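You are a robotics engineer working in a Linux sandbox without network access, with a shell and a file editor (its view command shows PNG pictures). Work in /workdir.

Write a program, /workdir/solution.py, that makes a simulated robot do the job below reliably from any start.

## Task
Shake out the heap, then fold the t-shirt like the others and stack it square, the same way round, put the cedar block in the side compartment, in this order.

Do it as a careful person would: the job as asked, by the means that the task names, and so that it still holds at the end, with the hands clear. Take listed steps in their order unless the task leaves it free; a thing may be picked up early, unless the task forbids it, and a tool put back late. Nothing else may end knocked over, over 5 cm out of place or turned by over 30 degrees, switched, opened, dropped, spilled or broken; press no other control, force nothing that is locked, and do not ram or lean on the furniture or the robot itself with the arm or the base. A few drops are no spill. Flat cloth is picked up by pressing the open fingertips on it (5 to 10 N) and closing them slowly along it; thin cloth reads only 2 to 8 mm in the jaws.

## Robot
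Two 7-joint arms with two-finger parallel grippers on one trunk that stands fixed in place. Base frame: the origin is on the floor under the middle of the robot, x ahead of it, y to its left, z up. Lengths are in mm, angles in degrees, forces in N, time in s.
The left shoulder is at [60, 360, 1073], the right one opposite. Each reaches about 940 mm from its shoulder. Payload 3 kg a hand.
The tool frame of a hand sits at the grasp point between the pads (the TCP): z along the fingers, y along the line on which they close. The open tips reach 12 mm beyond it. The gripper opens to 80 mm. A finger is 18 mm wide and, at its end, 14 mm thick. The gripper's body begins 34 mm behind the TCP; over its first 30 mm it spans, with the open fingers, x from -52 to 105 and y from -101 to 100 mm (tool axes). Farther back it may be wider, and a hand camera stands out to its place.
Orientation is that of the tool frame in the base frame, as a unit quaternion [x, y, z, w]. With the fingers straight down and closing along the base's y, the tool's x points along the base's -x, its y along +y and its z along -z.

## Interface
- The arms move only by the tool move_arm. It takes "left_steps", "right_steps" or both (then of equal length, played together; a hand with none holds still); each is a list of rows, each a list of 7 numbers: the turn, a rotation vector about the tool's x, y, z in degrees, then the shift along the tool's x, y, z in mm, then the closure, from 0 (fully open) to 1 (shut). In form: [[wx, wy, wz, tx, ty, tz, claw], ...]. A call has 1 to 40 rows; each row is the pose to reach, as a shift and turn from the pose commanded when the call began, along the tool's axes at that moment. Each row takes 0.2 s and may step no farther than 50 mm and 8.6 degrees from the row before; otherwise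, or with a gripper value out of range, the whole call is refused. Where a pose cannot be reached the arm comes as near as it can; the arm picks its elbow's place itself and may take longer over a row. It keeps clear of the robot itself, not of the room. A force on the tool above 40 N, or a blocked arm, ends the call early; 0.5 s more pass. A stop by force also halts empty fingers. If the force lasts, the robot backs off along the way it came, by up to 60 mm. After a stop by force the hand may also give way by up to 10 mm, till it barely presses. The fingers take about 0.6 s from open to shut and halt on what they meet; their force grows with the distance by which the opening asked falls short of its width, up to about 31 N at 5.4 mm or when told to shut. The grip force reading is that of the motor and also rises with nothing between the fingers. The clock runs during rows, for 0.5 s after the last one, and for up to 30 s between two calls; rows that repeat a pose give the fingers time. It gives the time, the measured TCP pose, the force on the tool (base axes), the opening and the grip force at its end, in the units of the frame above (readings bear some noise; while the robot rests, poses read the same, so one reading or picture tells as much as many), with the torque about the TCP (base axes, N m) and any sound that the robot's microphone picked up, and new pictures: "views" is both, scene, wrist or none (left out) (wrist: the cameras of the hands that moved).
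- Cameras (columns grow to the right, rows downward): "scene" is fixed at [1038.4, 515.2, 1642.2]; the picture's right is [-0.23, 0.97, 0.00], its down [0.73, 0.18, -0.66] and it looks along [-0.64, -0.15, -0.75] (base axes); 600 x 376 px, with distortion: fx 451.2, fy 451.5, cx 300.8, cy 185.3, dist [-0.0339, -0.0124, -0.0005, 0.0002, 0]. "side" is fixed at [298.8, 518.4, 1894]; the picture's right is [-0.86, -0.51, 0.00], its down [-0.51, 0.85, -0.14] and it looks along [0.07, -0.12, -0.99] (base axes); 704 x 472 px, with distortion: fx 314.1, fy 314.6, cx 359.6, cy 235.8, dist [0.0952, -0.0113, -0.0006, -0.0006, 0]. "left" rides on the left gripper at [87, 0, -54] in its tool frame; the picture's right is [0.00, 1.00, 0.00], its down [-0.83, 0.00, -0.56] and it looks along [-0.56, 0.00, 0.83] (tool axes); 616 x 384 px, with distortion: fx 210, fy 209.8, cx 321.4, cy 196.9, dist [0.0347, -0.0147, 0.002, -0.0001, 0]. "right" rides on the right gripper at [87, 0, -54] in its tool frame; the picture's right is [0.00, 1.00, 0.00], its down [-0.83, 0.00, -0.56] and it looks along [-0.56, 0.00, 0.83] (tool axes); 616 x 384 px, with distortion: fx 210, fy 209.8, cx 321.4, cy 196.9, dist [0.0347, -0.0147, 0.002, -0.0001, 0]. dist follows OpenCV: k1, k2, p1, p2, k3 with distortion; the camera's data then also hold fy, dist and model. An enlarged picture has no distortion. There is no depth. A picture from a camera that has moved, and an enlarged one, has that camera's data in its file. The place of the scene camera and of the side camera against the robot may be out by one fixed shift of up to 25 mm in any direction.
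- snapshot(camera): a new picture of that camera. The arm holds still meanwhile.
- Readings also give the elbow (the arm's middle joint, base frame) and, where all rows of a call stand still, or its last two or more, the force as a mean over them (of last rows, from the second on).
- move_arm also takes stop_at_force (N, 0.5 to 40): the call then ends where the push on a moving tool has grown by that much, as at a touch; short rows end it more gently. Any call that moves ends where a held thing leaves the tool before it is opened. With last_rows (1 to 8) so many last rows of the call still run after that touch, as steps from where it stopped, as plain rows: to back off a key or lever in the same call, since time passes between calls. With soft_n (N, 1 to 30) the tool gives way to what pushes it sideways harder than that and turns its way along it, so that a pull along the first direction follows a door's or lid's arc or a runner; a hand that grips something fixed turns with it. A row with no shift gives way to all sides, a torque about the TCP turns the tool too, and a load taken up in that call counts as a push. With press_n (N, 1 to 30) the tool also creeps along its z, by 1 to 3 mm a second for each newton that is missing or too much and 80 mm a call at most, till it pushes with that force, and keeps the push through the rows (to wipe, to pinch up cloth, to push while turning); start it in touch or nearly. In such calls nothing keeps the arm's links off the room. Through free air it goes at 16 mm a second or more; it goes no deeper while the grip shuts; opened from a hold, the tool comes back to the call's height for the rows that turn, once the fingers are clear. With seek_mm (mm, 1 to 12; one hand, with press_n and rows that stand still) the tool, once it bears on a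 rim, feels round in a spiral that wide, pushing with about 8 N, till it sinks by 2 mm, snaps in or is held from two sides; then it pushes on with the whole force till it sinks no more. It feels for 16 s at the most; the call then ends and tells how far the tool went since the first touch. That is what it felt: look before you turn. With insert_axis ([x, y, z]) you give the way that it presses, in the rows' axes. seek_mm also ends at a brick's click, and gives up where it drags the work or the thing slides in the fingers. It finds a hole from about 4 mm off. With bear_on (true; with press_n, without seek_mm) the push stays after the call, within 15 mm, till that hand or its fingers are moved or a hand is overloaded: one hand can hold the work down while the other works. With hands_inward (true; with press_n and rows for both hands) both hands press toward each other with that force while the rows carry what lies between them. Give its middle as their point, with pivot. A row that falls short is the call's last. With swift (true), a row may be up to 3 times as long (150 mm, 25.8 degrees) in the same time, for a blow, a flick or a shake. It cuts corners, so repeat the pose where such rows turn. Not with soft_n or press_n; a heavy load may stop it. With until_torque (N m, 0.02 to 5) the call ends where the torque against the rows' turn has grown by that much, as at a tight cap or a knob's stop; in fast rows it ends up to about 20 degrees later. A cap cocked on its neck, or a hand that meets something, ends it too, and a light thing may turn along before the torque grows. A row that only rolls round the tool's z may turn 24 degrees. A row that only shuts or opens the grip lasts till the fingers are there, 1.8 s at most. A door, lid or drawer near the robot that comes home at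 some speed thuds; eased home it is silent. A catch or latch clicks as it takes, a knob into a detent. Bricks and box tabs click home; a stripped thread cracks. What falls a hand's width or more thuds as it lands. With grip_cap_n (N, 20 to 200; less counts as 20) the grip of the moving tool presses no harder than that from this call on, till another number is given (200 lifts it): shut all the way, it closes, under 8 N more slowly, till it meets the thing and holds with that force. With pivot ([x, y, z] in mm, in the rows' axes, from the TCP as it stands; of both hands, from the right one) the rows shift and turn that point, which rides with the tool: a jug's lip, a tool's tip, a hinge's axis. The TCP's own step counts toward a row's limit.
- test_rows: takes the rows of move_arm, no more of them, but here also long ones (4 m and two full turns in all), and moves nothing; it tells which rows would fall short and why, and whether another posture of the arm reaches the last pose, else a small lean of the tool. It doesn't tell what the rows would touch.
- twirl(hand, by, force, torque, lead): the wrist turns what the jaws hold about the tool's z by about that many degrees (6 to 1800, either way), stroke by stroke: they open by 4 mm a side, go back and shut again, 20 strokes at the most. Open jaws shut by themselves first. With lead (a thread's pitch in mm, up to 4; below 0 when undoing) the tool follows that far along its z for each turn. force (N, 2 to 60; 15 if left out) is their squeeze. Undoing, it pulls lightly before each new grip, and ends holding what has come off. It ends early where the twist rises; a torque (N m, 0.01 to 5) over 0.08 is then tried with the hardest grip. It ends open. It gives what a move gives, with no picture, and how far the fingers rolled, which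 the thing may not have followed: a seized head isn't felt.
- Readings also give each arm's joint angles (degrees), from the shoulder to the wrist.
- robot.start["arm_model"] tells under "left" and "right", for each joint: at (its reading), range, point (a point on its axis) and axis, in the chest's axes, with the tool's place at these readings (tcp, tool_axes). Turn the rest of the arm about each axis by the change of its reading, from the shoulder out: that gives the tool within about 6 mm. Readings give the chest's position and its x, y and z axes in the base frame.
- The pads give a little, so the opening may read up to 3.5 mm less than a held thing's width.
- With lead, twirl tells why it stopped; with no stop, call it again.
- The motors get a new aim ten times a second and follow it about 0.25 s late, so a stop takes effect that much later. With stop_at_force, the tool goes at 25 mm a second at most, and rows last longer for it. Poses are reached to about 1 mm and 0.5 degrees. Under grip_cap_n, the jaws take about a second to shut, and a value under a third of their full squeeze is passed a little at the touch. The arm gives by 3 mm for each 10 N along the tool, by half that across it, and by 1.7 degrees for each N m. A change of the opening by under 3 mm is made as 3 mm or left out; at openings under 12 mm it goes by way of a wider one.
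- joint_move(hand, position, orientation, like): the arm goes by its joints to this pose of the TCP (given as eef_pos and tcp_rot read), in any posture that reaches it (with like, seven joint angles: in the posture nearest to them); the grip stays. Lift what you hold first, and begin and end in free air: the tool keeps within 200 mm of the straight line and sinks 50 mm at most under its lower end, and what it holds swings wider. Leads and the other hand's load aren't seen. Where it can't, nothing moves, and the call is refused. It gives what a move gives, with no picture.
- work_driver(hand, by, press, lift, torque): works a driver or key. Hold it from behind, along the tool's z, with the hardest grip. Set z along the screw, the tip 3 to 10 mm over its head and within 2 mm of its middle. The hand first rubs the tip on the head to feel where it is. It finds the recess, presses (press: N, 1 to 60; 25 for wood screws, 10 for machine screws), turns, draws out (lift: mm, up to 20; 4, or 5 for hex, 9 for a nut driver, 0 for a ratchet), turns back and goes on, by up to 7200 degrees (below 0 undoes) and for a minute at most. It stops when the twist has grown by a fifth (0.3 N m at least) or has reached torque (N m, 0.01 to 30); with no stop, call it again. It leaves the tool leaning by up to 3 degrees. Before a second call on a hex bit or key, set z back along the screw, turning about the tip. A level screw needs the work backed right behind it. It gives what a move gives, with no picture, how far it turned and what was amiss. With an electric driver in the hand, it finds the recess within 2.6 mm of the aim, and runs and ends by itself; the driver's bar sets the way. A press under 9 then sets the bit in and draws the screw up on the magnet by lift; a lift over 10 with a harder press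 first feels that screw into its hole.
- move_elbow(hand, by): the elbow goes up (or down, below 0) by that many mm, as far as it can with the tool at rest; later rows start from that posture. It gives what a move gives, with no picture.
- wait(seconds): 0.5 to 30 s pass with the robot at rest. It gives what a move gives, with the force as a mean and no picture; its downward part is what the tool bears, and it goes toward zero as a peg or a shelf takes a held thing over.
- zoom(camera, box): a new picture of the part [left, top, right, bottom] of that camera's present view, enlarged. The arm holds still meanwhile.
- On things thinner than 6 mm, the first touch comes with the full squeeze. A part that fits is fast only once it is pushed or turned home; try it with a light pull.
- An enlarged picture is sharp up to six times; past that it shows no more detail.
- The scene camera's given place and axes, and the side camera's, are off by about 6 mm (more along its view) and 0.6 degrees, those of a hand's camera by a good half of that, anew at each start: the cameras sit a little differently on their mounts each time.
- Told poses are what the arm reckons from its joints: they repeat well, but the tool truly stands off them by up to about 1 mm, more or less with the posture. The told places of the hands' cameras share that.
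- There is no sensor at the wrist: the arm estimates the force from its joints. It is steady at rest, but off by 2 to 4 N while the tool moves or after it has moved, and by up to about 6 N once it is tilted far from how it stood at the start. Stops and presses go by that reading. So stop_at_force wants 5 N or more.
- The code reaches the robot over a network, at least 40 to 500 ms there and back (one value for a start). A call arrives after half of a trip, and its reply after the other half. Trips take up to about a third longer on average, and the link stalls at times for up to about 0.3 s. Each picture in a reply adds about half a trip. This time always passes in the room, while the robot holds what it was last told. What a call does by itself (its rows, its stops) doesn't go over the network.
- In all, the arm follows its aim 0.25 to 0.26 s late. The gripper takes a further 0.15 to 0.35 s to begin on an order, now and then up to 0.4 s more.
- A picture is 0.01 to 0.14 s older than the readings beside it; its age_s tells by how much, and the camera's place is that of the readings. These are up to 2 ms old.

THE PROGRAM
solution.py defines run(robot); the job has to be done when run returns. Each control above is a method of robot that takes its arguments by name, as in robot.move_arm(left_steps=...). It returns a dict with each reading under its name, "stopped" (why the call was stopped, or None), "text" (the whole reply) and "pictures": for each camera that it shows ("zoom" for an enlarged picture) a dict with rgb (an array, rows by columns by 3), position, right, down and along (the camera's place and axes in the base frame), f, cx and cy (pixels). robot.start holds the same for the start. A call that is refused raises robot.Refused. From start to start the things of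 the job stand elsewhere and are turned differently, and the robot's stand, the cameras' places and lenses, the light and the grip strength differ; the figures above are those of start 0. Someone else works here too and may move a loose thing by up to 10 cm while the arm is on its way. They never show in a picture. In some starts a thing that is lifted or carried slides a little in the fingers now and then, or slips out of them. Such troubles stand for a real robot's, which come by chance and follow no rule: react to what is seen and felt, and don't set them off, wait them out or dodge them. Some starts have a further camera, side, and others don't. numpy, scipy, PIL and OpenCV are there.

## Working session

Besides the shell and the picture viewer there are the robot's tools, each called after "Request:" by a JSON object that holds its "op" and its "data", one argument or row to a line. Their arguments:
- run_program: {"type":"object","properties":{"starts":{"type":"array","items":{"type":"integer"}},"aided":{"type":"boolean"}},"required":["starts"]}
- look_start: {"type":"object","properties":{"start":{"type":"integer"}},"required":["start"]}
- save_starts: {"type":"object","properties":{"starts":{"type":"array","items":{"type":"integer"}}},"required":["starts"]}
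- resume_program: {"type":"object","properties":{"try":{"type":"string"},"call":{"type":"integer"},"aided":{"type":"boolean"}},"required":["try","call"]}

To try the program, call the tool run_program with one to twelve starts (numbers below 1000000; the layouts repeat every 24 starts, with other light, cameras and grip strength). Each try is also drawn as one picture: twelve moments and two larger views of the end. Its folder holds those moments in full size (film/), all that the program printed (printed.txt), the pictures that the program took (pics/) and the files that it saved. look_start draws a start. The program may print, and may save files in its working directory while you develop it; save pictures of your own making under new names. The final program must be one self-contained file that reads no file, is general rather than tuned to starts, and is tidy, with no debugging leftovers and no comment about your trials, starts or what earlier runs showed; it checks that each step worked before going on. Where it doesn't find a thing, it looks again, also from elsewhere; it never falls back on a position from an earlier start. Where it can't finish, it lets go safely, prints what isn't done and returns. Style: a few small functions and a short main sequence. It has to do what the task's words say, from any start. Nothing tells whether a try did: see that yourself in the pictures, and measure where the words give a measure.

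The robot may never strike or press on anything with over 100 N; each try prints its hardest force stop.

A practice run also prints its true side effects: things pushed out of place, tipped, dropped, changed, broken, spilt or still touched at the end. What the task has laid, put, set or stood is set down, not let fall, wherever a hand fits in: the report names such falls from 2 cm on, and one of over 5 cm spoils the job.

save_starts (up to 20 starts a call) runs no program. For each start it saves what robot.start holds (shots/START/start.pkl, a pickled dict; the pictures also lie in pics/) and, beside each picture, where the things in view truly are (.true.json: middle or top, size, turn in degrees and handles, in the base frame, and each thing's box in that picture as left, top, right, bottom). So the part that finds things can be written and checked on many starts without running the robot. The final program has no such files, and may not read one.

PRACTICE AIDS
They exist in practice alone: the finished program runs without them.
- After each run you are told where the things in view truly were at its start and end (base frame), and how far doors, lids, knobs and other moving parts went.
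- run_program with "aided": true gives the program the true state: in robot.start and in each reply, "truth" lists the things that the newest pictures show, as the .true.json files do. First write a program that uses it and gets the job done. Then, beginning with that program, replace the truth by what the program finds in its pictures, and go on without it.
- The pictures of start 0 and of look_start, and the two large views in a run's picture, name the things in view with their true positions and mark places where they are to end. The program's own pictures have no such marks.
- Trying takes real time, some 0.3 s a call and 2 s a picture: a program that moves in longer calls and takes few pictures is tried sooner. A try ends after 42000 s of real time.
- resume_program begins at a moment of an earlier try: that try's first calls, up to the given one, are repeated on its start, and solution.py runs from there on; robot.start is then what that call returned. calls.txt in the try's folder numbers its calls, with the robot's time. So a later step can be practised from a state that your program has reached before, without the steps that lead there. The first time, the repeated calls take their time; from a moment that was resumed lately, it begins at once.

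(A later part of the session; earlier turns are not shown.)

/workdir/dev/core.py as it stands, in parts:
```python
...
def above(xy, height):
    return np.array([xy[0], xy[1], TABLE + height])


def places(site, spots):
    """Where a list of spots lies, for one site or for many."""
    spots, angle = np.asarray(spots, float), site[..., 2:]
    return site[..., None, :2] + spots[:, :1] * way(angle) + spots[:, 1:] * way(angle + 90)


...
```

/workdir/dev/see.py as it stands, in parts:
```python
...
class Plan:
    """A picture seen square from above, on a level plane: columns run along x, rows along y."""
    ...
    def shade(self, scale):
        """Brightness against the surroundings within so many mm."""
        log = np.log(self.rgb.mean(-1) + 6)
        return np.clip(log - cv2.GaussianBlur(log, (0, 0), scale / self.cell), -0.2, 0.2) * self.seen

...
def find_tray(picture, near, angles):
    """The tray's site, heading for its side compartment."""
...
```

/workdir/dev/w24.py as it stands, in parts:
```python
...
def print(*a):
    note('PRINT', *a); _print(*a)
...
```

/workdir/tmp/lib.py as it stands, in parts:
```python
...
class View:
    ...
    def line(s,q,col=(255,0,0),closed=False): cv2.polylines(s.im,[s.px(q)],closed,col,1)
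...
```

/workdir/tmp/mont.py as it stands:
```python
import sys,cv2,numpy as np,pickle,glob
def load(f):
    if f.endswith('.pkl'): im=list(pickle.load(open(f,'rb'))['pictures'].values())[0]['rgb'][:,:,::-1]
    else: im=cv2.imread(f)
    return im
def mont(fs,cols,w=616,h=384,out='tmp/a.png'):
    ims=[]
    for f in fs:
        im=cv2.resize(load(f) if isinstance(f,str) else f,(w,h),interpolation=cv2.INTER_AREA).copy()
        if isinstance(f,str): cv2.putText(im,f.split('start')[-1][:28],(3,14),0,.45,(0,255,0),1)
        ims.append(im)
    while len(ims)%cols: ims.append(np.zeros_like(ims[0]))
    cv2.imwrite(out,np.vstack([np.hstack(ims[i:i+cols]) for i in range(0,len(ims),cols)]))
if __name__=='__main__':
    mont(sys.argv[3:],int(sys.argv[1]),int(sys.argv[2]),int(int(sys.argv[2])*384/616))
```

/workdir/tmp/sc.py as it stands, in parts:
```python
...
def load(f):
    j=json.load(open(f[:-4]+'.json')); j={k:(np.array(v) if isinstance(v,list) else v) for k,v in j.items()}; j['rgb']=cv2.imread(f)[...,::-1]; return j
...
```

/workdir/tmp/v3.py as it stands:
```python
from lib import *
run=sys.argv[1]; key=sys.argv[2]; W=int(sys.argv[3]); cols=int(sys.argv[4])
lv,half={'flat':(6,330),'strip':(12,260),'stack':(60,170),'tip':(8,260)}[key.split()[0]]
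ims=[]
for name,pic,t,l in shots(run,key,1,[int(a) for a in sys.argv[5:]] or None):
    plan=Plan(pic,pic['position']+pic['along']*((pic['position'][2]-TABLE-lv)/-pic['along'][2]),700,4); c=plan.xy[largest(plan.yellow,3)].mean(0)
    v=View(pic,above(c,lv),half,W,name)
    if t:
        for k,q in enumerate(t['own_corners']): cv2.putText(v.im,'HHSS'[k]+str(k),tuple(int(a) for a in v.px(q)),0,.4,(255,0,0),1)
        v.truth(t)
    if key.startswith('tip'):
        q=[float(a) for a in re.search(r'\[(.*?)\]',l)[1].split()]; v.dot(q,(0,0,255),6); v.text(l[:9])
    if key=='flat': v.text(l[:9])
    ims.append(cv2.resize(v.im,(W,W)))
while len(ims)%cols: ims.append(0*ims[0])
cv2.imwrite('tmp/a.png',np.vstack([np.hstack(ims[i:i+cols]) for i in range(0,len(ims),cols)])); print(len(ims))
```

View /workdir/tmp/a.png

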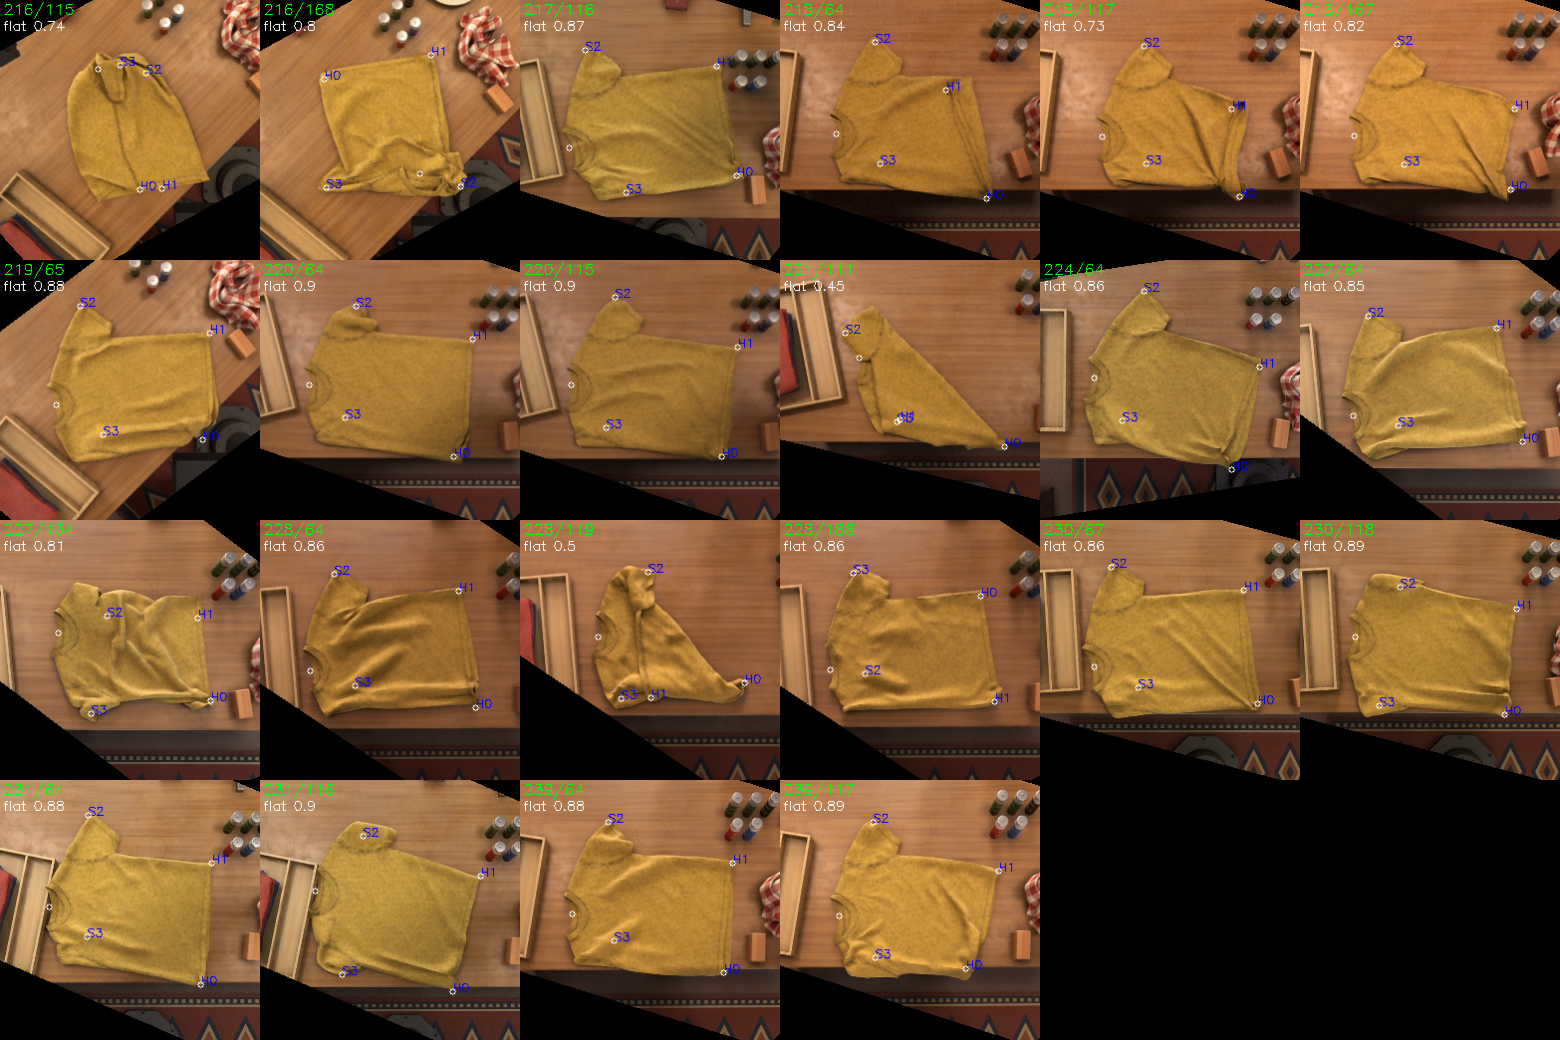

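```bash
cd /workdir && grep -A4 "^flat" runs/024_start218/log.txt | cut -c1-220; echo; for r in 023 024; do grep -h -B3 -A1 "^band" runs/${r}_start*/log.txt | grep -v "#" | grep -v "^--" | cut -c1-110 | paste - - - | cut -c1-230; done
```

```text
flat 0.84 [741.3 160.2  84. ]
  #65 zoom left [[574, -25, 785], [853, 79, 797], [973, 261, 795], [665, 248, 781]] [740 359 784] 0.77 802.0
band [36 25  7 -9 -6 -3 -5  4 43 42 39 18  8 -2  5  0]
AGAIN the hem does not lie flat ['                      ~~~~~~~~~~~~^^^^^^^', '    ends = _inspect_flat(bench)', '    raise Failure("the hem does not lie flat")']
PRINT Beginning the shirt again: the hem does not lie flat.
--
flat 0.73 [751.3 155.2  81. ]
AGAIN the shirt does not lie flat ['                      ~~~~~~~~~~~~^^^^^^^', '    ends = _inspect_flat(bench)', '    raise Failure("the shirt does not lie flat")']
PRINT Beginning the shirt again: the shirt does not lie flat.
  #118 t=254.3 (6551) 3 L[ 819  301 1089] F[ 2 -2  3] o79.7 j[ 2 36  3 67 -2 69  1] 
  #119 zoom left [[579, -10, 786], [803, 10, 800], [964, 235, 786], [664, 230, 781]] [733 341 782] 0.67 822.0
--
flat 0.82 [751.3 155.2  81. ]
  #168 zoom left [[595, -41, 793], [801, -52, 791], [966, 249, 786], [660, 231, 781]] [732 358 782] 0.74 816.0
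band [ 7  3  1 -2 -1  2  2  3  8  7  4  7  6  1  4  8]
AGAIN the shirt lies the wrong way round ['                      ~~~~~~~~~~~~^^^^^^^', '    ends = _inspect_flat(bench)', '    raise Failure("the shirt lies the wrong way round")']
PRINT Beginning the shirt again: the shirt lies the wrong way round.

flat 0.79 [661.5 179.1  48. ]	band [ 3 13 20 32 60 50 46 26 20  8 -1  4  8  1  0  0]	AGAIN the hem does not lie flat ['  File "solution.py", line 1167, in stack_shirt', '                      ~~~
flat 0.88 [661.5 164.1  45. ]	band [38 11  2  5 15 20 29 27 54 44 31 20  8 -1 -5 -7]	neck [837.  288.8  42.9] [615.  -79.4] 219 [-196.6   79.2] [70.5]
flat 0.89 [738.8 181.4  84. ]	band [ 8  5  5 19 16 20 65 68 46 29 13  4  8  7  7  0]	neck [732.3 393.4  87.8] [846.3 -31.1] 206 [-196.1   76.4] [42.3]
flat 0.9 [758.8 181.4  84. ]	band [ 12  -7  -5   0   7   6  47  66  41  26  11   0  -3 -10  -4  -2]	neck [800.6 389.6  83.9] [880.8 -32.6] 219 [-201.9   74.8] [63.3]
flat 0.88 [365.8 614.9  96. ]	band [18  0 -3 -2  8 13 33 48 43 32 14 -1  0 -1 -4 -5]	neck [338.8 826.6  96.9] [521.8 425.4] 179 [-204.    44.1] [41.6]
flat 0.88 [370.8 594.9  99. ]	band [-3 -3  6  1 -1 18 34 21  9  4  1  2  8  9 35 50]	neck [296.8 789.1 105.6] [536.8 431.4] 177 [-206.6   37.8] [41.5]
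flat 0.84 [707.3 168.4  90. ]	band [-22 -26 -15   0   6  36  47  38  28  15   1   1   1  -2  -5  -7]	neck [679.  380.9  92.6] [844.8 -19.6] 218 [-219.5   78.5] [80.8]
flat 0.8 [717.3 168.4  21. ]	band [ 8  4  3  9 11  2  7 13 16 21 22 21 14 12 13 12]	AGAIN the shirt lies the wrong way round ['  File "solution.py", line 1167, in stack_shirt', '                
flat 0.86 [714.  204.8  81. ]	band [44  6 -9 -3 -1  4  9  9 49 52 32 22  2  0  0 -3]	neck [754.2 420.8  81.4] [824.  -14.2] 218 [-213.9   75. ] [58.5]
flat 0.91 [697.8 213.6  87. ]	band [ 3 32 50 23 -1 -5  6 12  4 12 34 39 26 22  8 -3]	neck [705.1 433.1  88.5] [828.8   2.6] 219 [-194.3   76.4] [63.3]
flat 0.86 [540.7 447.9  87. ]	band [-22  -9  19  11  20  40  38  30  19   6  -1  -5  -4   1   0   5]	neck [545.  662.9  87.6] [655.2 242.9] 208 [-209.6   83.1] [42.7]
flat 0.79 [585.7 442.9  75. ]	band [ 0 15 21 33 47 46 16  8 14  8  0  0  0 -5  1  0]	AGAIN the hem does not lie flat ['  File "solution.py", line 1167, in stack_shirt', '                      ~~~
flat 0.85 [696.  -79.4  84. ]	band [18 23 24 13  7  0  2  2  5 17 23 24 26  9  5  0]	AGAIN the shirt lies the wrong way round ['  File "solution.py", line 1167, in stack_shirt', '                
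flat 0.89 [547.5 474.5  84. ]	band [22 -4 -6 -8 -3 -2 18 47 39 24 16  3  1 -1 -6 -8]	neck [576.3 688.2  84. ] [658. 260.] 220 [-208.3   87.2] [43.]
flat 0.9 [687.1 195.   81. ]	band [-21 -10  -4   4  45  62  57  49  37  11   0  -1  -1  -4  -5  -3]	neck [723.3 413.   81.9] [794.6 -19. ] 219 [-204.9   78.9] [81.1]
flat 0.85 [683.9 109.6  81. ]	band [-19 -14   0  -1  36  57  50  25  24   1  -9  -4  -7  -7  -5  -3]	AGAIN the hem does not lie flat ['  File "solution.py", line 1167, in stack_shirt', '                      ~~~
flat 0.84 [698.9 119.6  78. ]	band [-15   0  32  41  42  25  23  19  13  13  10  11  12  12  13  11]	neck [682.9 326.9  82.8] [786.4 -90.9] 219 [-189.8   89.5] [71.9]
flat 0.87 [614.8 160.2  99. ]	band [ 9 23 41 64 19 20 13 25 32 24 13 45 39 24 15  3]	neck [575.3 373.9 103. ] [786.8 -10.8] 219 [-206.7   75.8] [172.3]
flat 0.84 [741.3 160.2  84. ]	band [36 25  7 -9 -6 -3 -5  4 43 42 39 18  8 -2  5  0]	AGAIN the hem does not lie flat ['                      ~~~~~~~~~~~~^^^^^^^', '    ends = _inspect_flat(bench)
flat 0.82 [751.3 155.2  81. ]	band [ 7  3  1 -2 -1  2  2  3  8  7  4  7  6  1  4  8]	AGAIN the shirt lies the wrong way round ['                      ~~~~~~~~~~~~^^^^^^^', '    ends = _inspect_fl
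flat 0.88 [346.5 610.   93. ]	band [ 41   8  -5 -11  -7  -4   0  28  39  32  31  13   0  -5  -5  -3]	neck [317.5 824.   95.7] [497.5 422. ] 142 [-206.2    0.8] [41.2]
flat 0.9 [711.  154.7  84. ]	band [ 4 34 46 60 18  0 -7 -2  6  0 38 55 52 20 13  4]	neck [723.3 367.2  86.1] [835.  -58.8] 219 [-210.3   73.4] [64.]
flat 0.9 [711.  149.7  84. ]	band [27 47 25 -1 -6 -8 -3  1 36 64 39 20 20  0 -1 -4]	neck [725.5 365.7  85.3] [818.5 -67.8] 219 [-203.9   89.2] [49.]
flat 0.86 [562.6 465.3  75. ]	band [  5 -10 -14  -8   2  23  64  67  48  33  14   2  -4  -8  -8  -5]	neck [602.3 678.8  79.3] [648.1 233.3] 214 [-217.2   70.7] [42.1]
flat 0.85 [687.4 -98.5  99. ]	band [-15 -12 -13 -11  -6  21  62  45  32  16   4  -3   0  -7  -7  -5]	neck [629.6 110.7 101.6] [ 858.4 -272.5] 218 [-218.9   75.7] [150.9]
flat 0.81 [ 702.4 -123.5   90. ]	band [  1  22  48  44   0 -12  -8   0  11   6  51  52  40  17   0  -2]	neck [744.4  74.7  87.1] [ 834.4 -302.5] 220 [-197.   87.] [119.4]
flat 0.86 [706.7 -61.6  93. ]	band [-20 -17  -3  -5  17  59  41  28  16   1  -2  -1  -6  -4  -5  -2]	neck [655.2 148.7  97.1] [ 856.2 -243.6] 219 [-217.2   78. ] [140.2]
flat 0.86 [696.7 -81.6  93. ]	band [ 7  5 10  7  5  3  2  0  1  3  7  6  5  1  4  9]	AGAIN the shirt lies the wrong way round ['                      ~~~~~~~~~~~~^^^^^^^', '    ends = _inspect_fl
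flat 0.86 [650.8 215.6  96. ]	band [ 27  75  95  70  10 -13 -10   1  -1   7  35  38  28  16   6  -1]	neck [611.8 431.6  99.6] [806.8  31.1] 220 [-206.9   83.6] [137.3]
flat 0.89 [660.8 205.6  84. ]	band [ 1  5 16 50 78 38 10 -2  4 23 26 28 52 44 40 16]	neck [694.3 420.3  84.1] [766.3  -9.4] 218 [-206.1   91. ] [96.8]
flat 0.88 [677.5 110.3  84. ]	band [ 26  51  92  20 -12 -20  -9   2   9  24  60  57  29  20   4  -2]	neck [695.2 327.6  86.6] [802.5 -96.2] 219 [-206.2   72.8] [87.5]
flat 0.9 [692.5 120.3  75. ]	band [-7  0  1 11 37 55 14  2 -4 -3  3  4 36 39 33 16]	neck [747.  317.1  76.9] [ 778.5 -109.7] 219 [-207.2   76. ] [69.5]
flat 0.88 [737.1 167.   87. ]	band [-3 -9 -9 -5 -6  0 39 39 34 26 11  0 -2 -5 -4 -5]	neck [729.1 380.7  89.8] [865.6 -44.5] 219 [-210.    79.6] [50.6]
flat 0.89 [727.1 172.   84. ]	band [ 63  68  89  66 -10 -12   4  11  19  34  50  30  28  12  10  11]	neck [717.8 377.7  89.1] [835.6 -44.5] 203 [-178.4   71.2] [41.6]
```

```bash
cd /workdir && awk '/^strip/{f=1} f{print} /^AGAIN the tray/{exit}' runs/024_start227/log.txt | cut -c1-230
```

```text
strip [ 689.4 -160.2   70.3] neck [214.1   3.3] 3 [[-87, -82, -84, -84, -79, -74, -72], [91, 89, 88, 84, 82, 84, 79]]
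  #152 t=340.9 (7980) 3 R[ 677 -398 1182] F[-1  0  1] o79.9 j[  0  26  -5  64   1 108  -4] 
  #153 t=342.7 (7985) 2 L[ 702  259 1158] F[ 1  0 -1] o79.9 j[ 8 26  2 67 -1 98  1] 
  #154 zoom left [[550, -346, 782], [661, -353, 785], [650, -30, 781], [756, -97, 786]] [763  35 782] 0.5 804.0
tray 0.05 [694.4 329.9 275. ]
site [ 561.2  168.2 -149.7] [  7  32   8 -27 -13  -9  16 205 205 103  37]
  #155 t=347.5 (8002) 1 L[ 707  326 1154] F[ 1  1 -1] o79.9 j[  4  28  -1  65   0 100   0] 
  #156 zoom left [[550, -346, 782], [661, -353, 785], [650, -30, 781], [756, -97, 786]] [763  35 782] 0.5 804.0
tray 0.046 [702.4 259.9 275.5]
  #157 t=350.6 (8012) 4 L[717 116 914] F[-2  0 -1] o39.8 j[ 23  40   0  83 -11  64  34] 
  #158 t=352.1 (8016) 4 L[717 115 826] F[ 0  0 -1] o39.8 j[ 22  48   0  83 -14  56  36] 
  #159 t=353.8 (8021) 2 L[716 115 800] F[-1  1  0] o39.8 j[ 22  50   0  83 -14  54  37] 
  #160 t=355.7 (8026) 1 L[716 115 800] F[-1  1  0] o0.0 j[ 22  50   0  83 -14  54  37] 
  #161 t=356.9 (8029) 1 L[716 115 800] F[0 1 0] o24.1 j[ 22  50   0  83 -14  54  37] 
  #162 t=358.8 (8034) 4 L[717 105 929] F[-1  1  0] o79.9 j[ 23  40   1  81 -12  66  35] 
  #163 t=360.2 (8038) 4 L[ 703  259 1158] F[ 0 -1 -1] o79.9 j[ 7 26  3 67 -1 97  1] 
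  #164 zoom left [[550, -346, 782], [661, -353, 785], [650, -30, 781], [756, -97, 786]] [763  35 782] 0.5 804.0
tray 0.048 [702.4 261.9 275.5]
  #165 t=362.5 (8045) 4 L[715 118 909] F[ 0 -2 -2] o40.1 j[ 22  40   1  83 -12  64  34] 
  #166 t=363.8 (8049) 4 L[717 116 827] F[0 0 0] o40.1 j[ 22  47   0  84 -13  56  36] 
  #167 t=365.5 (8053) 2 L[716 117 801] F[-1  0  1] o40.1 j[ 22  50   0  83 -13  54  36] 
  #168 t=366.7 (8057) 1 L[716 117 801] F[-1  0  1] o0.0 j[ 22  50   0  83 -13  54  36] 
  #169 t=367.9 (8060) 1 L[716 117 801] F[0 0 1] o24.1 j[ 22  50   0  83 -13  53  36] 
  #170 t=369.8 (8066) 4 L[717 107 930] F[-1  1 -1] o79.9 j[ 23  39   1  81 -12  66  34] 
  #171 t=371.2 (8071) 4 L[ 704  261 1157] F[0 2 0] o79.9 j[ 7 27  3 67 -1 98  0] 
  #172 zoom left [[550, -346, 782], [661, -353, 785], [650, -30, 781], [756, -97, 786]] [763  35 782] 0.5 804.0
tray 0.047 [700.4 261.9 275.5]
  #173 t=373.4 (8080) 4 L[714 118 910] F[-1  1  0] o40.1 j[ 22  40   1  84 -12  63  34] 
  #174 t=375.0 (8084) 4 L[715 117 826] F[-2  1  0] o40.1 j[ 23  47   0  84 -13  55  36] 
  #175 t=376.6 (8088) 2 L[714 116 802] F[ 0  0 -1] o40.1 j[ 22  50   0  83 -13  54  36] 
  #176 t=378.0 (8092) 1 L[714 116 802] F[0 1 0] o0.0 j[ 22  50   0  83 -13  54  36] 
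  #177 t=379.1 (8095) 1 L[714 116 802] F[0 1 0] o24.1 j[ 22  50   0  83 -13  54  36] 
  #178 t=381.1 (8102) 4 L[715 107 931] F[ 0  0 -1] o79.9 j[ 23  39   1  82 -12  66  34] 
  #179 t=382.4 (8106) 4 L[ 700  262 1157] F[ 1 -1 -2] o79.9 j[ 7 25  2 69 -1 96  1] 
  #180 zoom left [[550, -346, 782], [661, -353, 785], [650, -30, 781], [756, -97, 786]] [763  35 782] 0.5 804.0
tray 0.048 [700.4 261.9 275.5]
AGAIN the tray does not go where it is pushed ['    pile = fetch_pile(bench, fold)', '    picture = slide_tray(bench, best_sites(lambda tray: tray_margins(bench, tray, fold))[0])', '    raise Failure("the tray does not go where it
```

```bash
cd /workdir && python3 tmp/v3.py 024 strip 300 4 2>&1 | tail -3; cp tmp/a.png tmp/b.png; python3 tmp/v3.py 024 stack 400 3 | tail -1; grep -h "^strip\|^stack\|^collar" runs/024_start*/log.txt | cut -c1-220; grep "AGAIN" runs/024_start239/log.txt | cut -c1-300
```

```text
8
6
strip [664.  117.7  35.4] neck [214.   -1.1] 4 [[-90, -90, -83, -84, -82, -82, -75], [87, 89, 86, 84, 84, 84, 83]]
stack [-109.7 -106.4] [122.6  86.3] [232.3 192.8] misfit 12 bulge 18 [[-86, -89, -97, -103, -87], [78, 81, 78, 84, 80]]
collar -19
strip [605.8 151.3  41.5] neck [214.   -1.6] -12 [[0, 0, -72, -77, -77, -78, -76], [0, 0, 77, 77, 75, 75, 77]]
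strip [671.8  34.6  22.5] neck [214.1  -3.2] 3 [[-71, -72, -75, -79, -81, -80, -76], [-16, 81, 81, 79, 77, 80, 82]]
stack [-110.2 -101.5] [104.4  98.6] [214.7 200.1] misfit 14 bulge 12 [[-80, -85, -89, -97, -96], [81, 80, 88, 97, 87]]
collar -6
strip [ 689.4 -160.2   70.3] neck [214.1   3.3] 3 [[-87, -82, -84, -84, -79, -74, -72], [91, 89, 88, 84, 82, 84, 79]]
strip [712.3  89.3  33.8] neck [214.   -1.1] 4 [[-83, -83, -81, -80, -78, -77, -76], [97, 90, 84, 80, 79, 81, 79]]
strip [659.7  47.3  32.7] neck [214.   -2.5] 2 [[-74, -75, -76, -79, -81, -78, -75], [82, 82, 80, 79, 78, 79, 81]]
stack [-108.3  -92. ] [117.9  97.4] [226.2 189.5] misfit 6 bulge 13 [[-73, -76, -80, -87, -89], [78, 78, 85, 94, 89]]
collar -1
strip [647.5  39.3  11.8] neck [214.1  -4.6] -3 [[0, 0, -79, -82, -84, -86, -87], [0, 0, 74, 82, 78, 79, 84]]
stack [-119.1  -97.2] [110.1  94.4] [229.2 191.5] misfit 5 bulge 8 [[-77, -80, -89, -95, -90], [88, 82, 82, 91, 90]]
AGAIN forced ['  File "solution.py", line 1196, in stack_shirt', '                      ~~~~~~~~~~~~^^^^^^^', "    raise Failure('forced')"]
AGAIN the collar does not show ['  File "solution.py", line 1167, in inspect_stack', '                           ~~~~~~~~~~^^^^^^^^^^^^^^^^^^^^^^^^^^^^^^^^^', '    raise Failure("the collar does not show")']
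```

View /workdir/tmp/b.png

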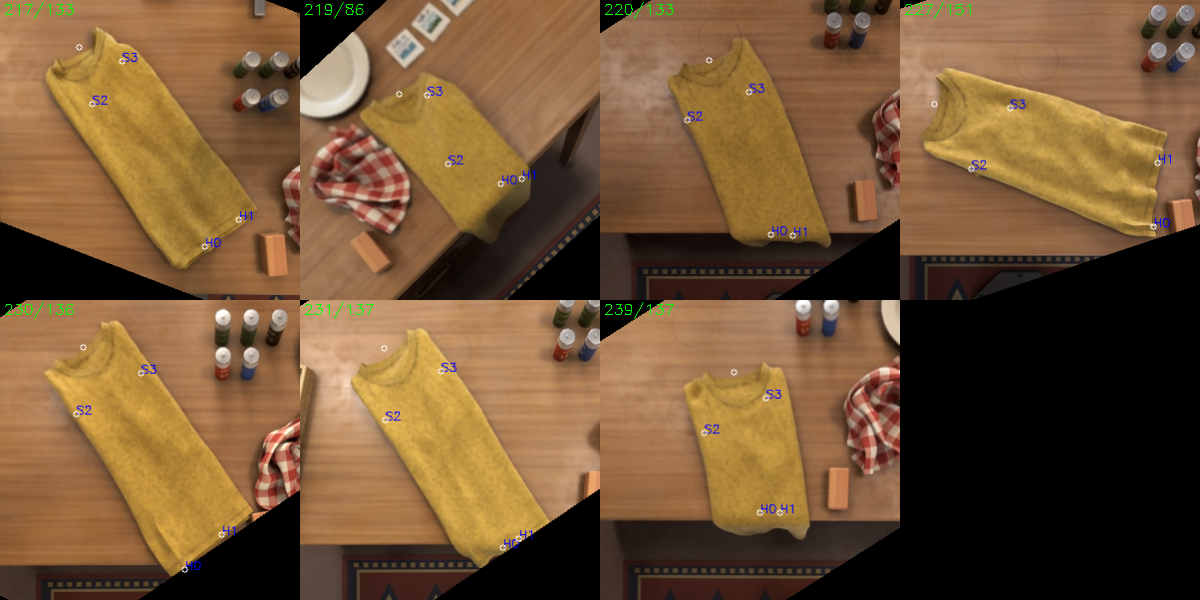

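View /workdir/tmp/a.png

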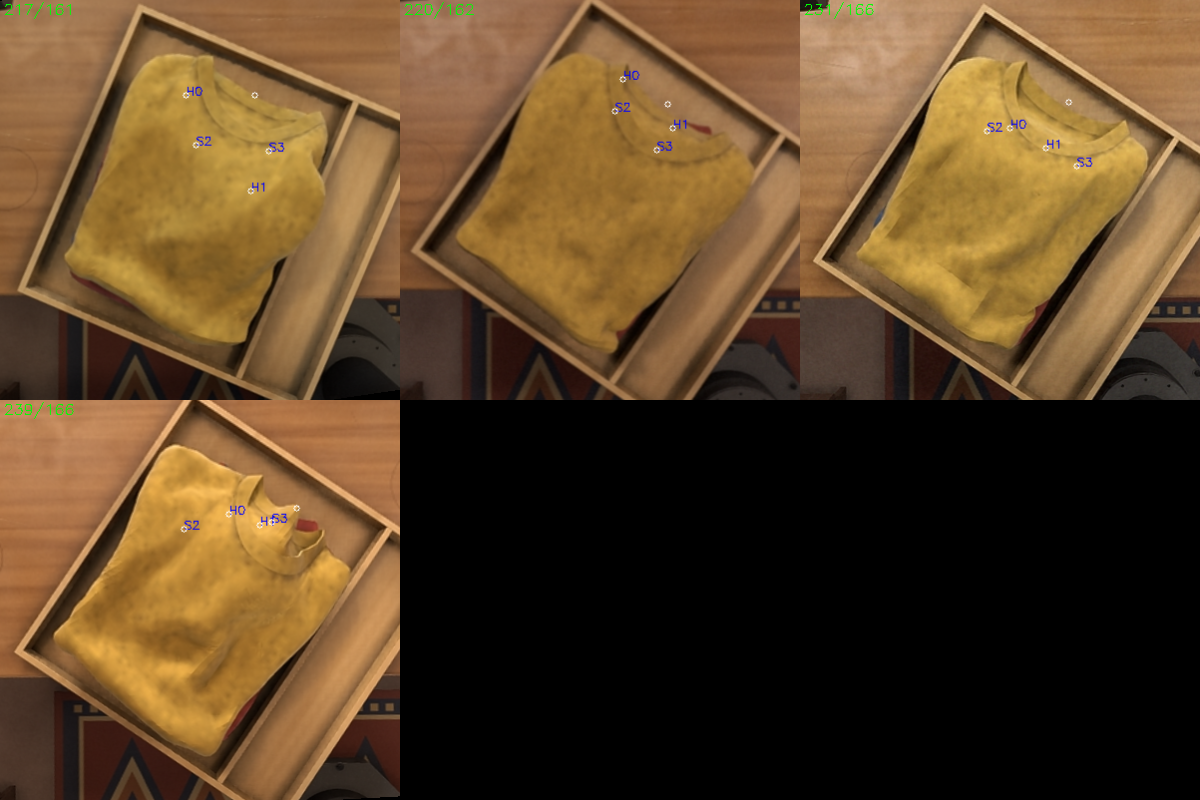

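```bash
cd /workdir && cat > tmp/pp.py <<'E'
import sys,glob,pickle,cv2,numpy as np
ims=[]
for a in sys.argv[2:]:
    r,s,n=a.split(':')
    p=list(pickle.load(open(glob.glob(f'/workdir/runs/{r}_start{s}/{int(n):03d}_*.pkl')[0],'rb'))['pictures'].values())[0]
    im=cv2.resize(np.ascontiguousarray(p['rgb'][...,::-1]),(616,384)); cv2.putText(im,a,(3,14),0,.5,(0,255,0),1); ims.append(im)
c=int(sys.argv[1])
while len(ims)%c: ims.append(0*ims[0])
cv2.imwrite('/workdir/tmp/a.png',np.vstack([np.hstack(ims[i:i+c]) for i in range(0,len(ims),c)]))
E
grep -B1 "^tray" runs/024_start227/log.txt | cut -c1-60 | head -8; python3 tmp/pp.py 2 024:218:167 024:218:168 024:227:154 024:227:156 024:227:164 024:228:190
```

```text
  #14 zoom left [[620, -716, 781], [647, -777, 781], [664, -
tray 0.045 [702.4 257.9 275.5]
--
  #154 zoom left [[550, -346, 782], [661, -353, 785], [650, 
tray 0.05 [694.4 329.9 275. ]
--
  #156 zoom left [[550, -346, 782], [661, -353, 785], [650, 
tray 0.046 [702.4 259.9 275.5]Traceback (most recent call last):
  File "/workdir/tmp/pp.py", line 5, in <module>
    p=list(pickle.load(open(glob.glob(f'/workdir/runs/{r}_start{s}/{int(n):03d}_*.pkl')[0],'rb'))['pictures'].values())[0]
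                            ~~~~~~~~~~~~~~~~~~~~~~~~~~~~~~~~~~~~~~~~~~~~~~~~~~~~~~~~~~~^^^
IndexError: list index out of range
```

View /workdir/tmp/a.png

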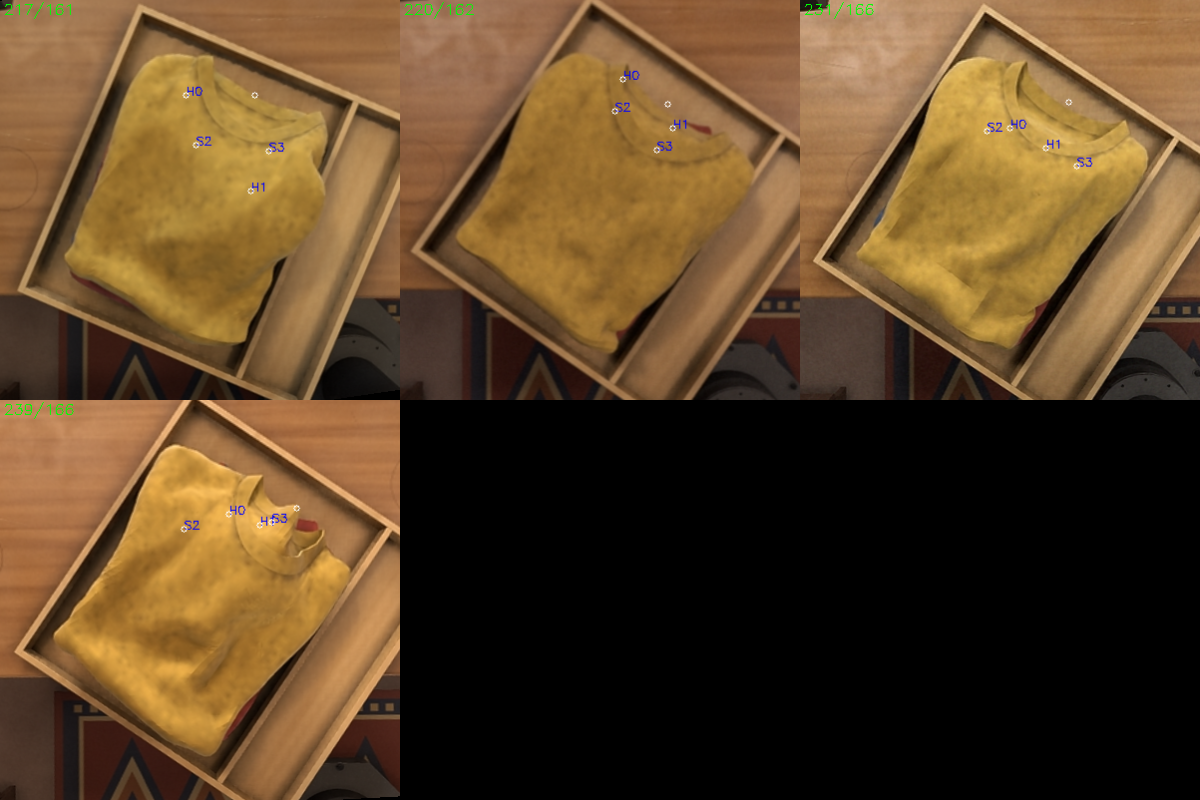

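```bash
cd /workdir && python3 tmp/pp.py 2 024:218:167 024:218:168 024:227:154 024:227:156 024:227:14 024:228:154 2>&1 | tail -1 || true; ls runs/024_start228/*.pkl | tail -4; grep -h "^tray" runs/02[34]_start*/log.txt | awk '{print $2}' | sort -n | tr '\n' ' '
```

```text
IndexError: list index out of range
runs/024_start228/161_leftz.pkl
runs/024_start228/174_leftz.pkl
runs/024_start228/188_leftz.pkl
runs/024_start228/189_leftz.pkl
0.045 0.046 0.046 0.047 0.048 0.048 0.05 0.061 0.069 0.07 0.07 0.071 0.071 0.072 0.072 0.074 0.075 0.077 0.077 0.085 0.087 0.09 0.1 0.107 0.107 0.108 0.11 0.111 0.112 0.112 0.113 0.113 0.113 0.115 0.116 0.116 0.117 0.117 0.117 0.117 0.118 0.118 0.119 0.119 0.12 0.12 0.122 0.122 0.123 0.124 0.124 0.125 0.127 0.127 0.128 0.128 0.128 0.129 0.129 0.129 0.129 0.13 0.13 0.131 0.131 0.131 0.131 0.131 0.131 0.132 0.132 0.132 0.133 0.133 0.134 0.134 0.134 0.134 0.134 0.134 0.135 0.135 0.136 0.137 0.137 0.137 0.138 0.138 0.138 0.139 0.14 0.14 0.142 0.143 0.143 0.144 0.145 0.146 0.15 0.151 
```

```bash
cd /workdir && python3 tmp/pp.py 2 024:218:167 024:218:168 024:227:154 024:227:156 024:227:14 024:228:14
```

```text
(no output)
```

View /workdir/tmp/a.png

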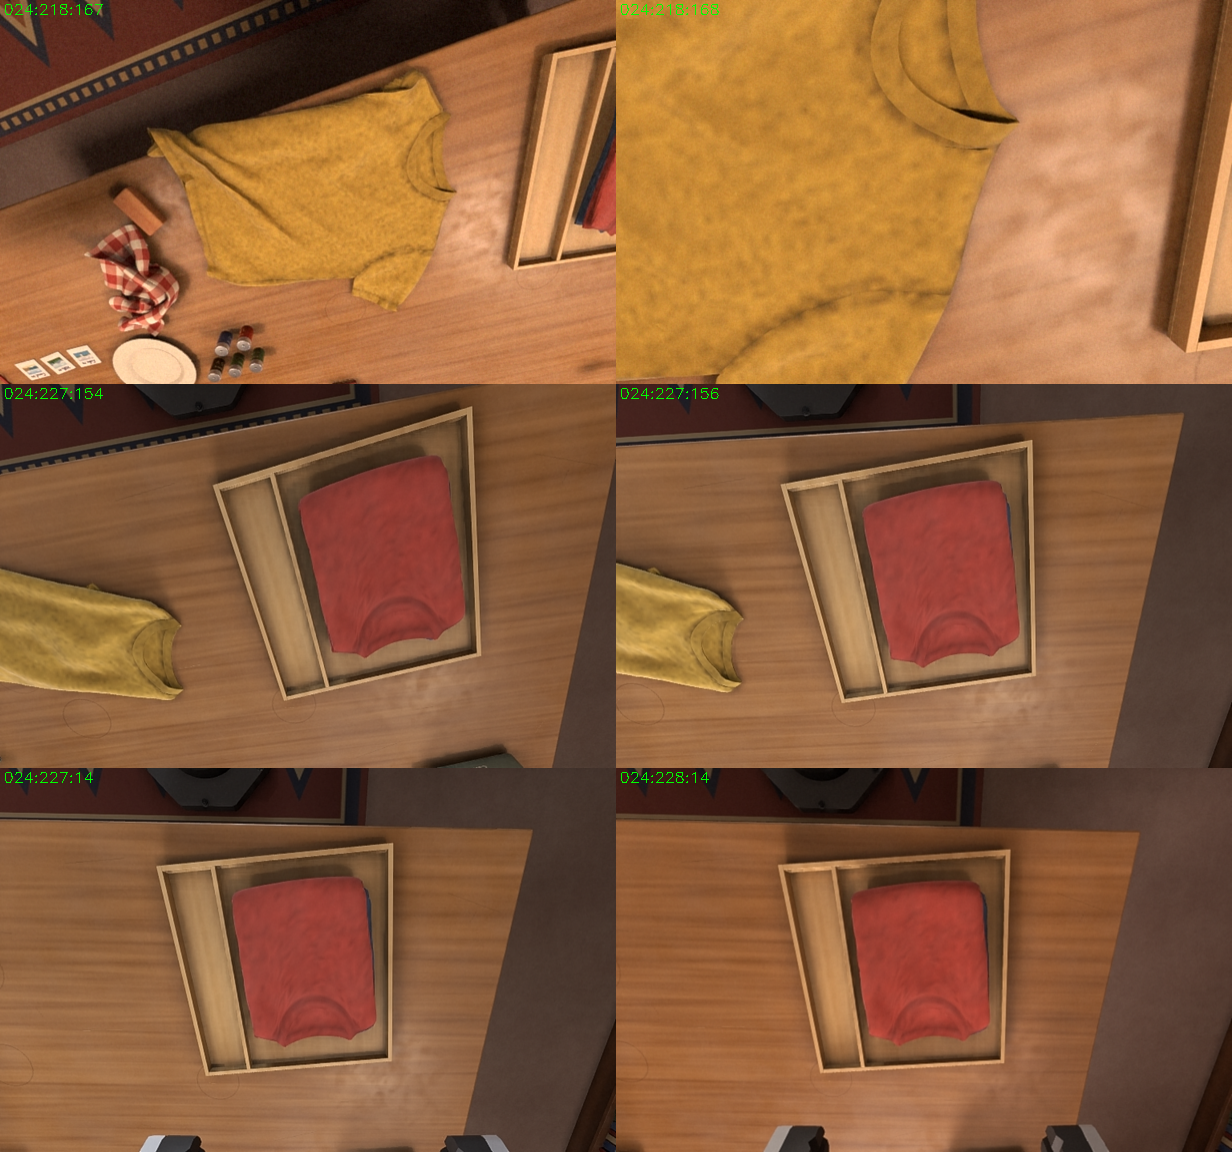

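```bash
cd /workdir && for d in runs/02[34]_start*; do echo $d $(( ${d##*start} % 24 )) $(grep -h "^tray" $d/log.txt | awk '{print $2}' | tr '\n' ' '); done; cat > tmp/ty.py <<'E'
from lib import *
ims=[]
for a in sys.argv[1:]:
    r,s,n=a.split(':')
    R=pickle.load(open(glob.glob(f'/workdir/runs/{r}_start{s}/{int(n):03d}_*.pkl')[0],'rb')); pic=list(R['pictures'].values())[0]
    t=next(t for t in R['truth'] if t['name']=='linen tray'); print({k:v for k,v in t.items() if k!='box'}, {k:v for k,v in pic.items() if k!='rgb'})
    c=np.array(t['middle']); v=View(pic,above(c,22),230,460,a)
    site=np.array([*c[:2],t['turn']]) if 'turn' in t else None
    s2=find_tray(pic,c,range(0,360,3))
    v.line(places(s2,[(146,146),(146,-146),(-146,-146),(-146,146)]),(255,0,0),True); v.line(places(s2,[(80,140),(80,-140)]))
    pl=Plan(pic,above(c,22),230,1.); sh=np.uint8((pl.shade(12)+.2)*630)[::-1,::-1].T
    ims.append(np.vstack([cv2.resize(v.im,(460,460)),cv2.cvtColor(cv2.resize(sh,(460,460)),cv2.COLOR_GRAY2BGR)]))
cv2.imwrite('tmp/a.png',np.hstack(ims))
E
python3 tmp/ty.py 024:227:14 024:227:154 024:228:14 2>&1 | tail
```

```text
runs/023_start192 0 0.122
runs/023_start193 1 0.071 0.075 0.077 0.09 0.087 0.074
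runs/023_start194 2 0.131 0.134 0.134 0.14 0.132 0.129
runs/023_start195 3 0.115 0.132 0.133 0.139 0.138 0.131 0.134 0.133
runs/023_start196 4 0.13 0.127 0.128 0.137 0.131 0.119
runs/023_start197 5 0.071 0.07 0.072 0.085 0.069 0.061 0.07 0.072
runs/023_start200 8 0.116 0.128 0.13 0.128 0.116 0.112
runs/023_start203 11 0.119
runs/023_start204 12 0.146
runs/023_start205 13 0.123 0.129 0.129 0.118 0.113 0.12
runs/023_start206 14 0.131
runs/023_start207 15 0.132 0.138 0.137 0.145 0.129 0.117
runs/024_start216 0 0.117
runs/024_start217 1 0.142 0.143 0.143 0.138 0.134
runs/024_start218 2 0.107
runs/024_start219 3 0.134 0.151 0.15 0.14 0.144
runs/024_start220 4 0.131 0.135 0.134 0.137 0.135 0.131
runs/024_start221 5 0.124
runs/024_start224 8 0.077
runs/024_start227 11 0.045 0.05 0.046 0.048 0.047 0.048 0.046
runs/024_start228 12 0.136
runs/024_start230 14 0.127 0.124 0.125 0.12
runs/024_start231 15 0.117 0.122 0.118 0.117 0.113 0.112
runs/024_start239 23 0.108 0.11 0.111 0.113 0.1 0.107
{'name': 'linen tray', 'centre': [689.0, 329.0, 791.0], 'size': [300.0, 300.0, 22.0], 'yaw': -84.0, 'tilt': 0, 'foot_top_z': [780.0, 802.0]} {'position': array([ 635.1,  365.8, 1219.4]), 'right': array([-0.,  1.,  0.]), 'down': array([0.9, 0. , 0.3]), 'along': array([ 0.3,  0. , -0.9]), 'f': 282.3, 'cx': 313.3, 'cy': 264.7, 'age_s': 0.035}
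Traceback (most recent call last):
  File "/workdir/tmp/ty.py", line 7, in <module>
    c=np.array(t['middle']); v=View(pic,above(c,22),230,460,a)
               ~^^^^^^^^^^
KeyError: 'middle'
```

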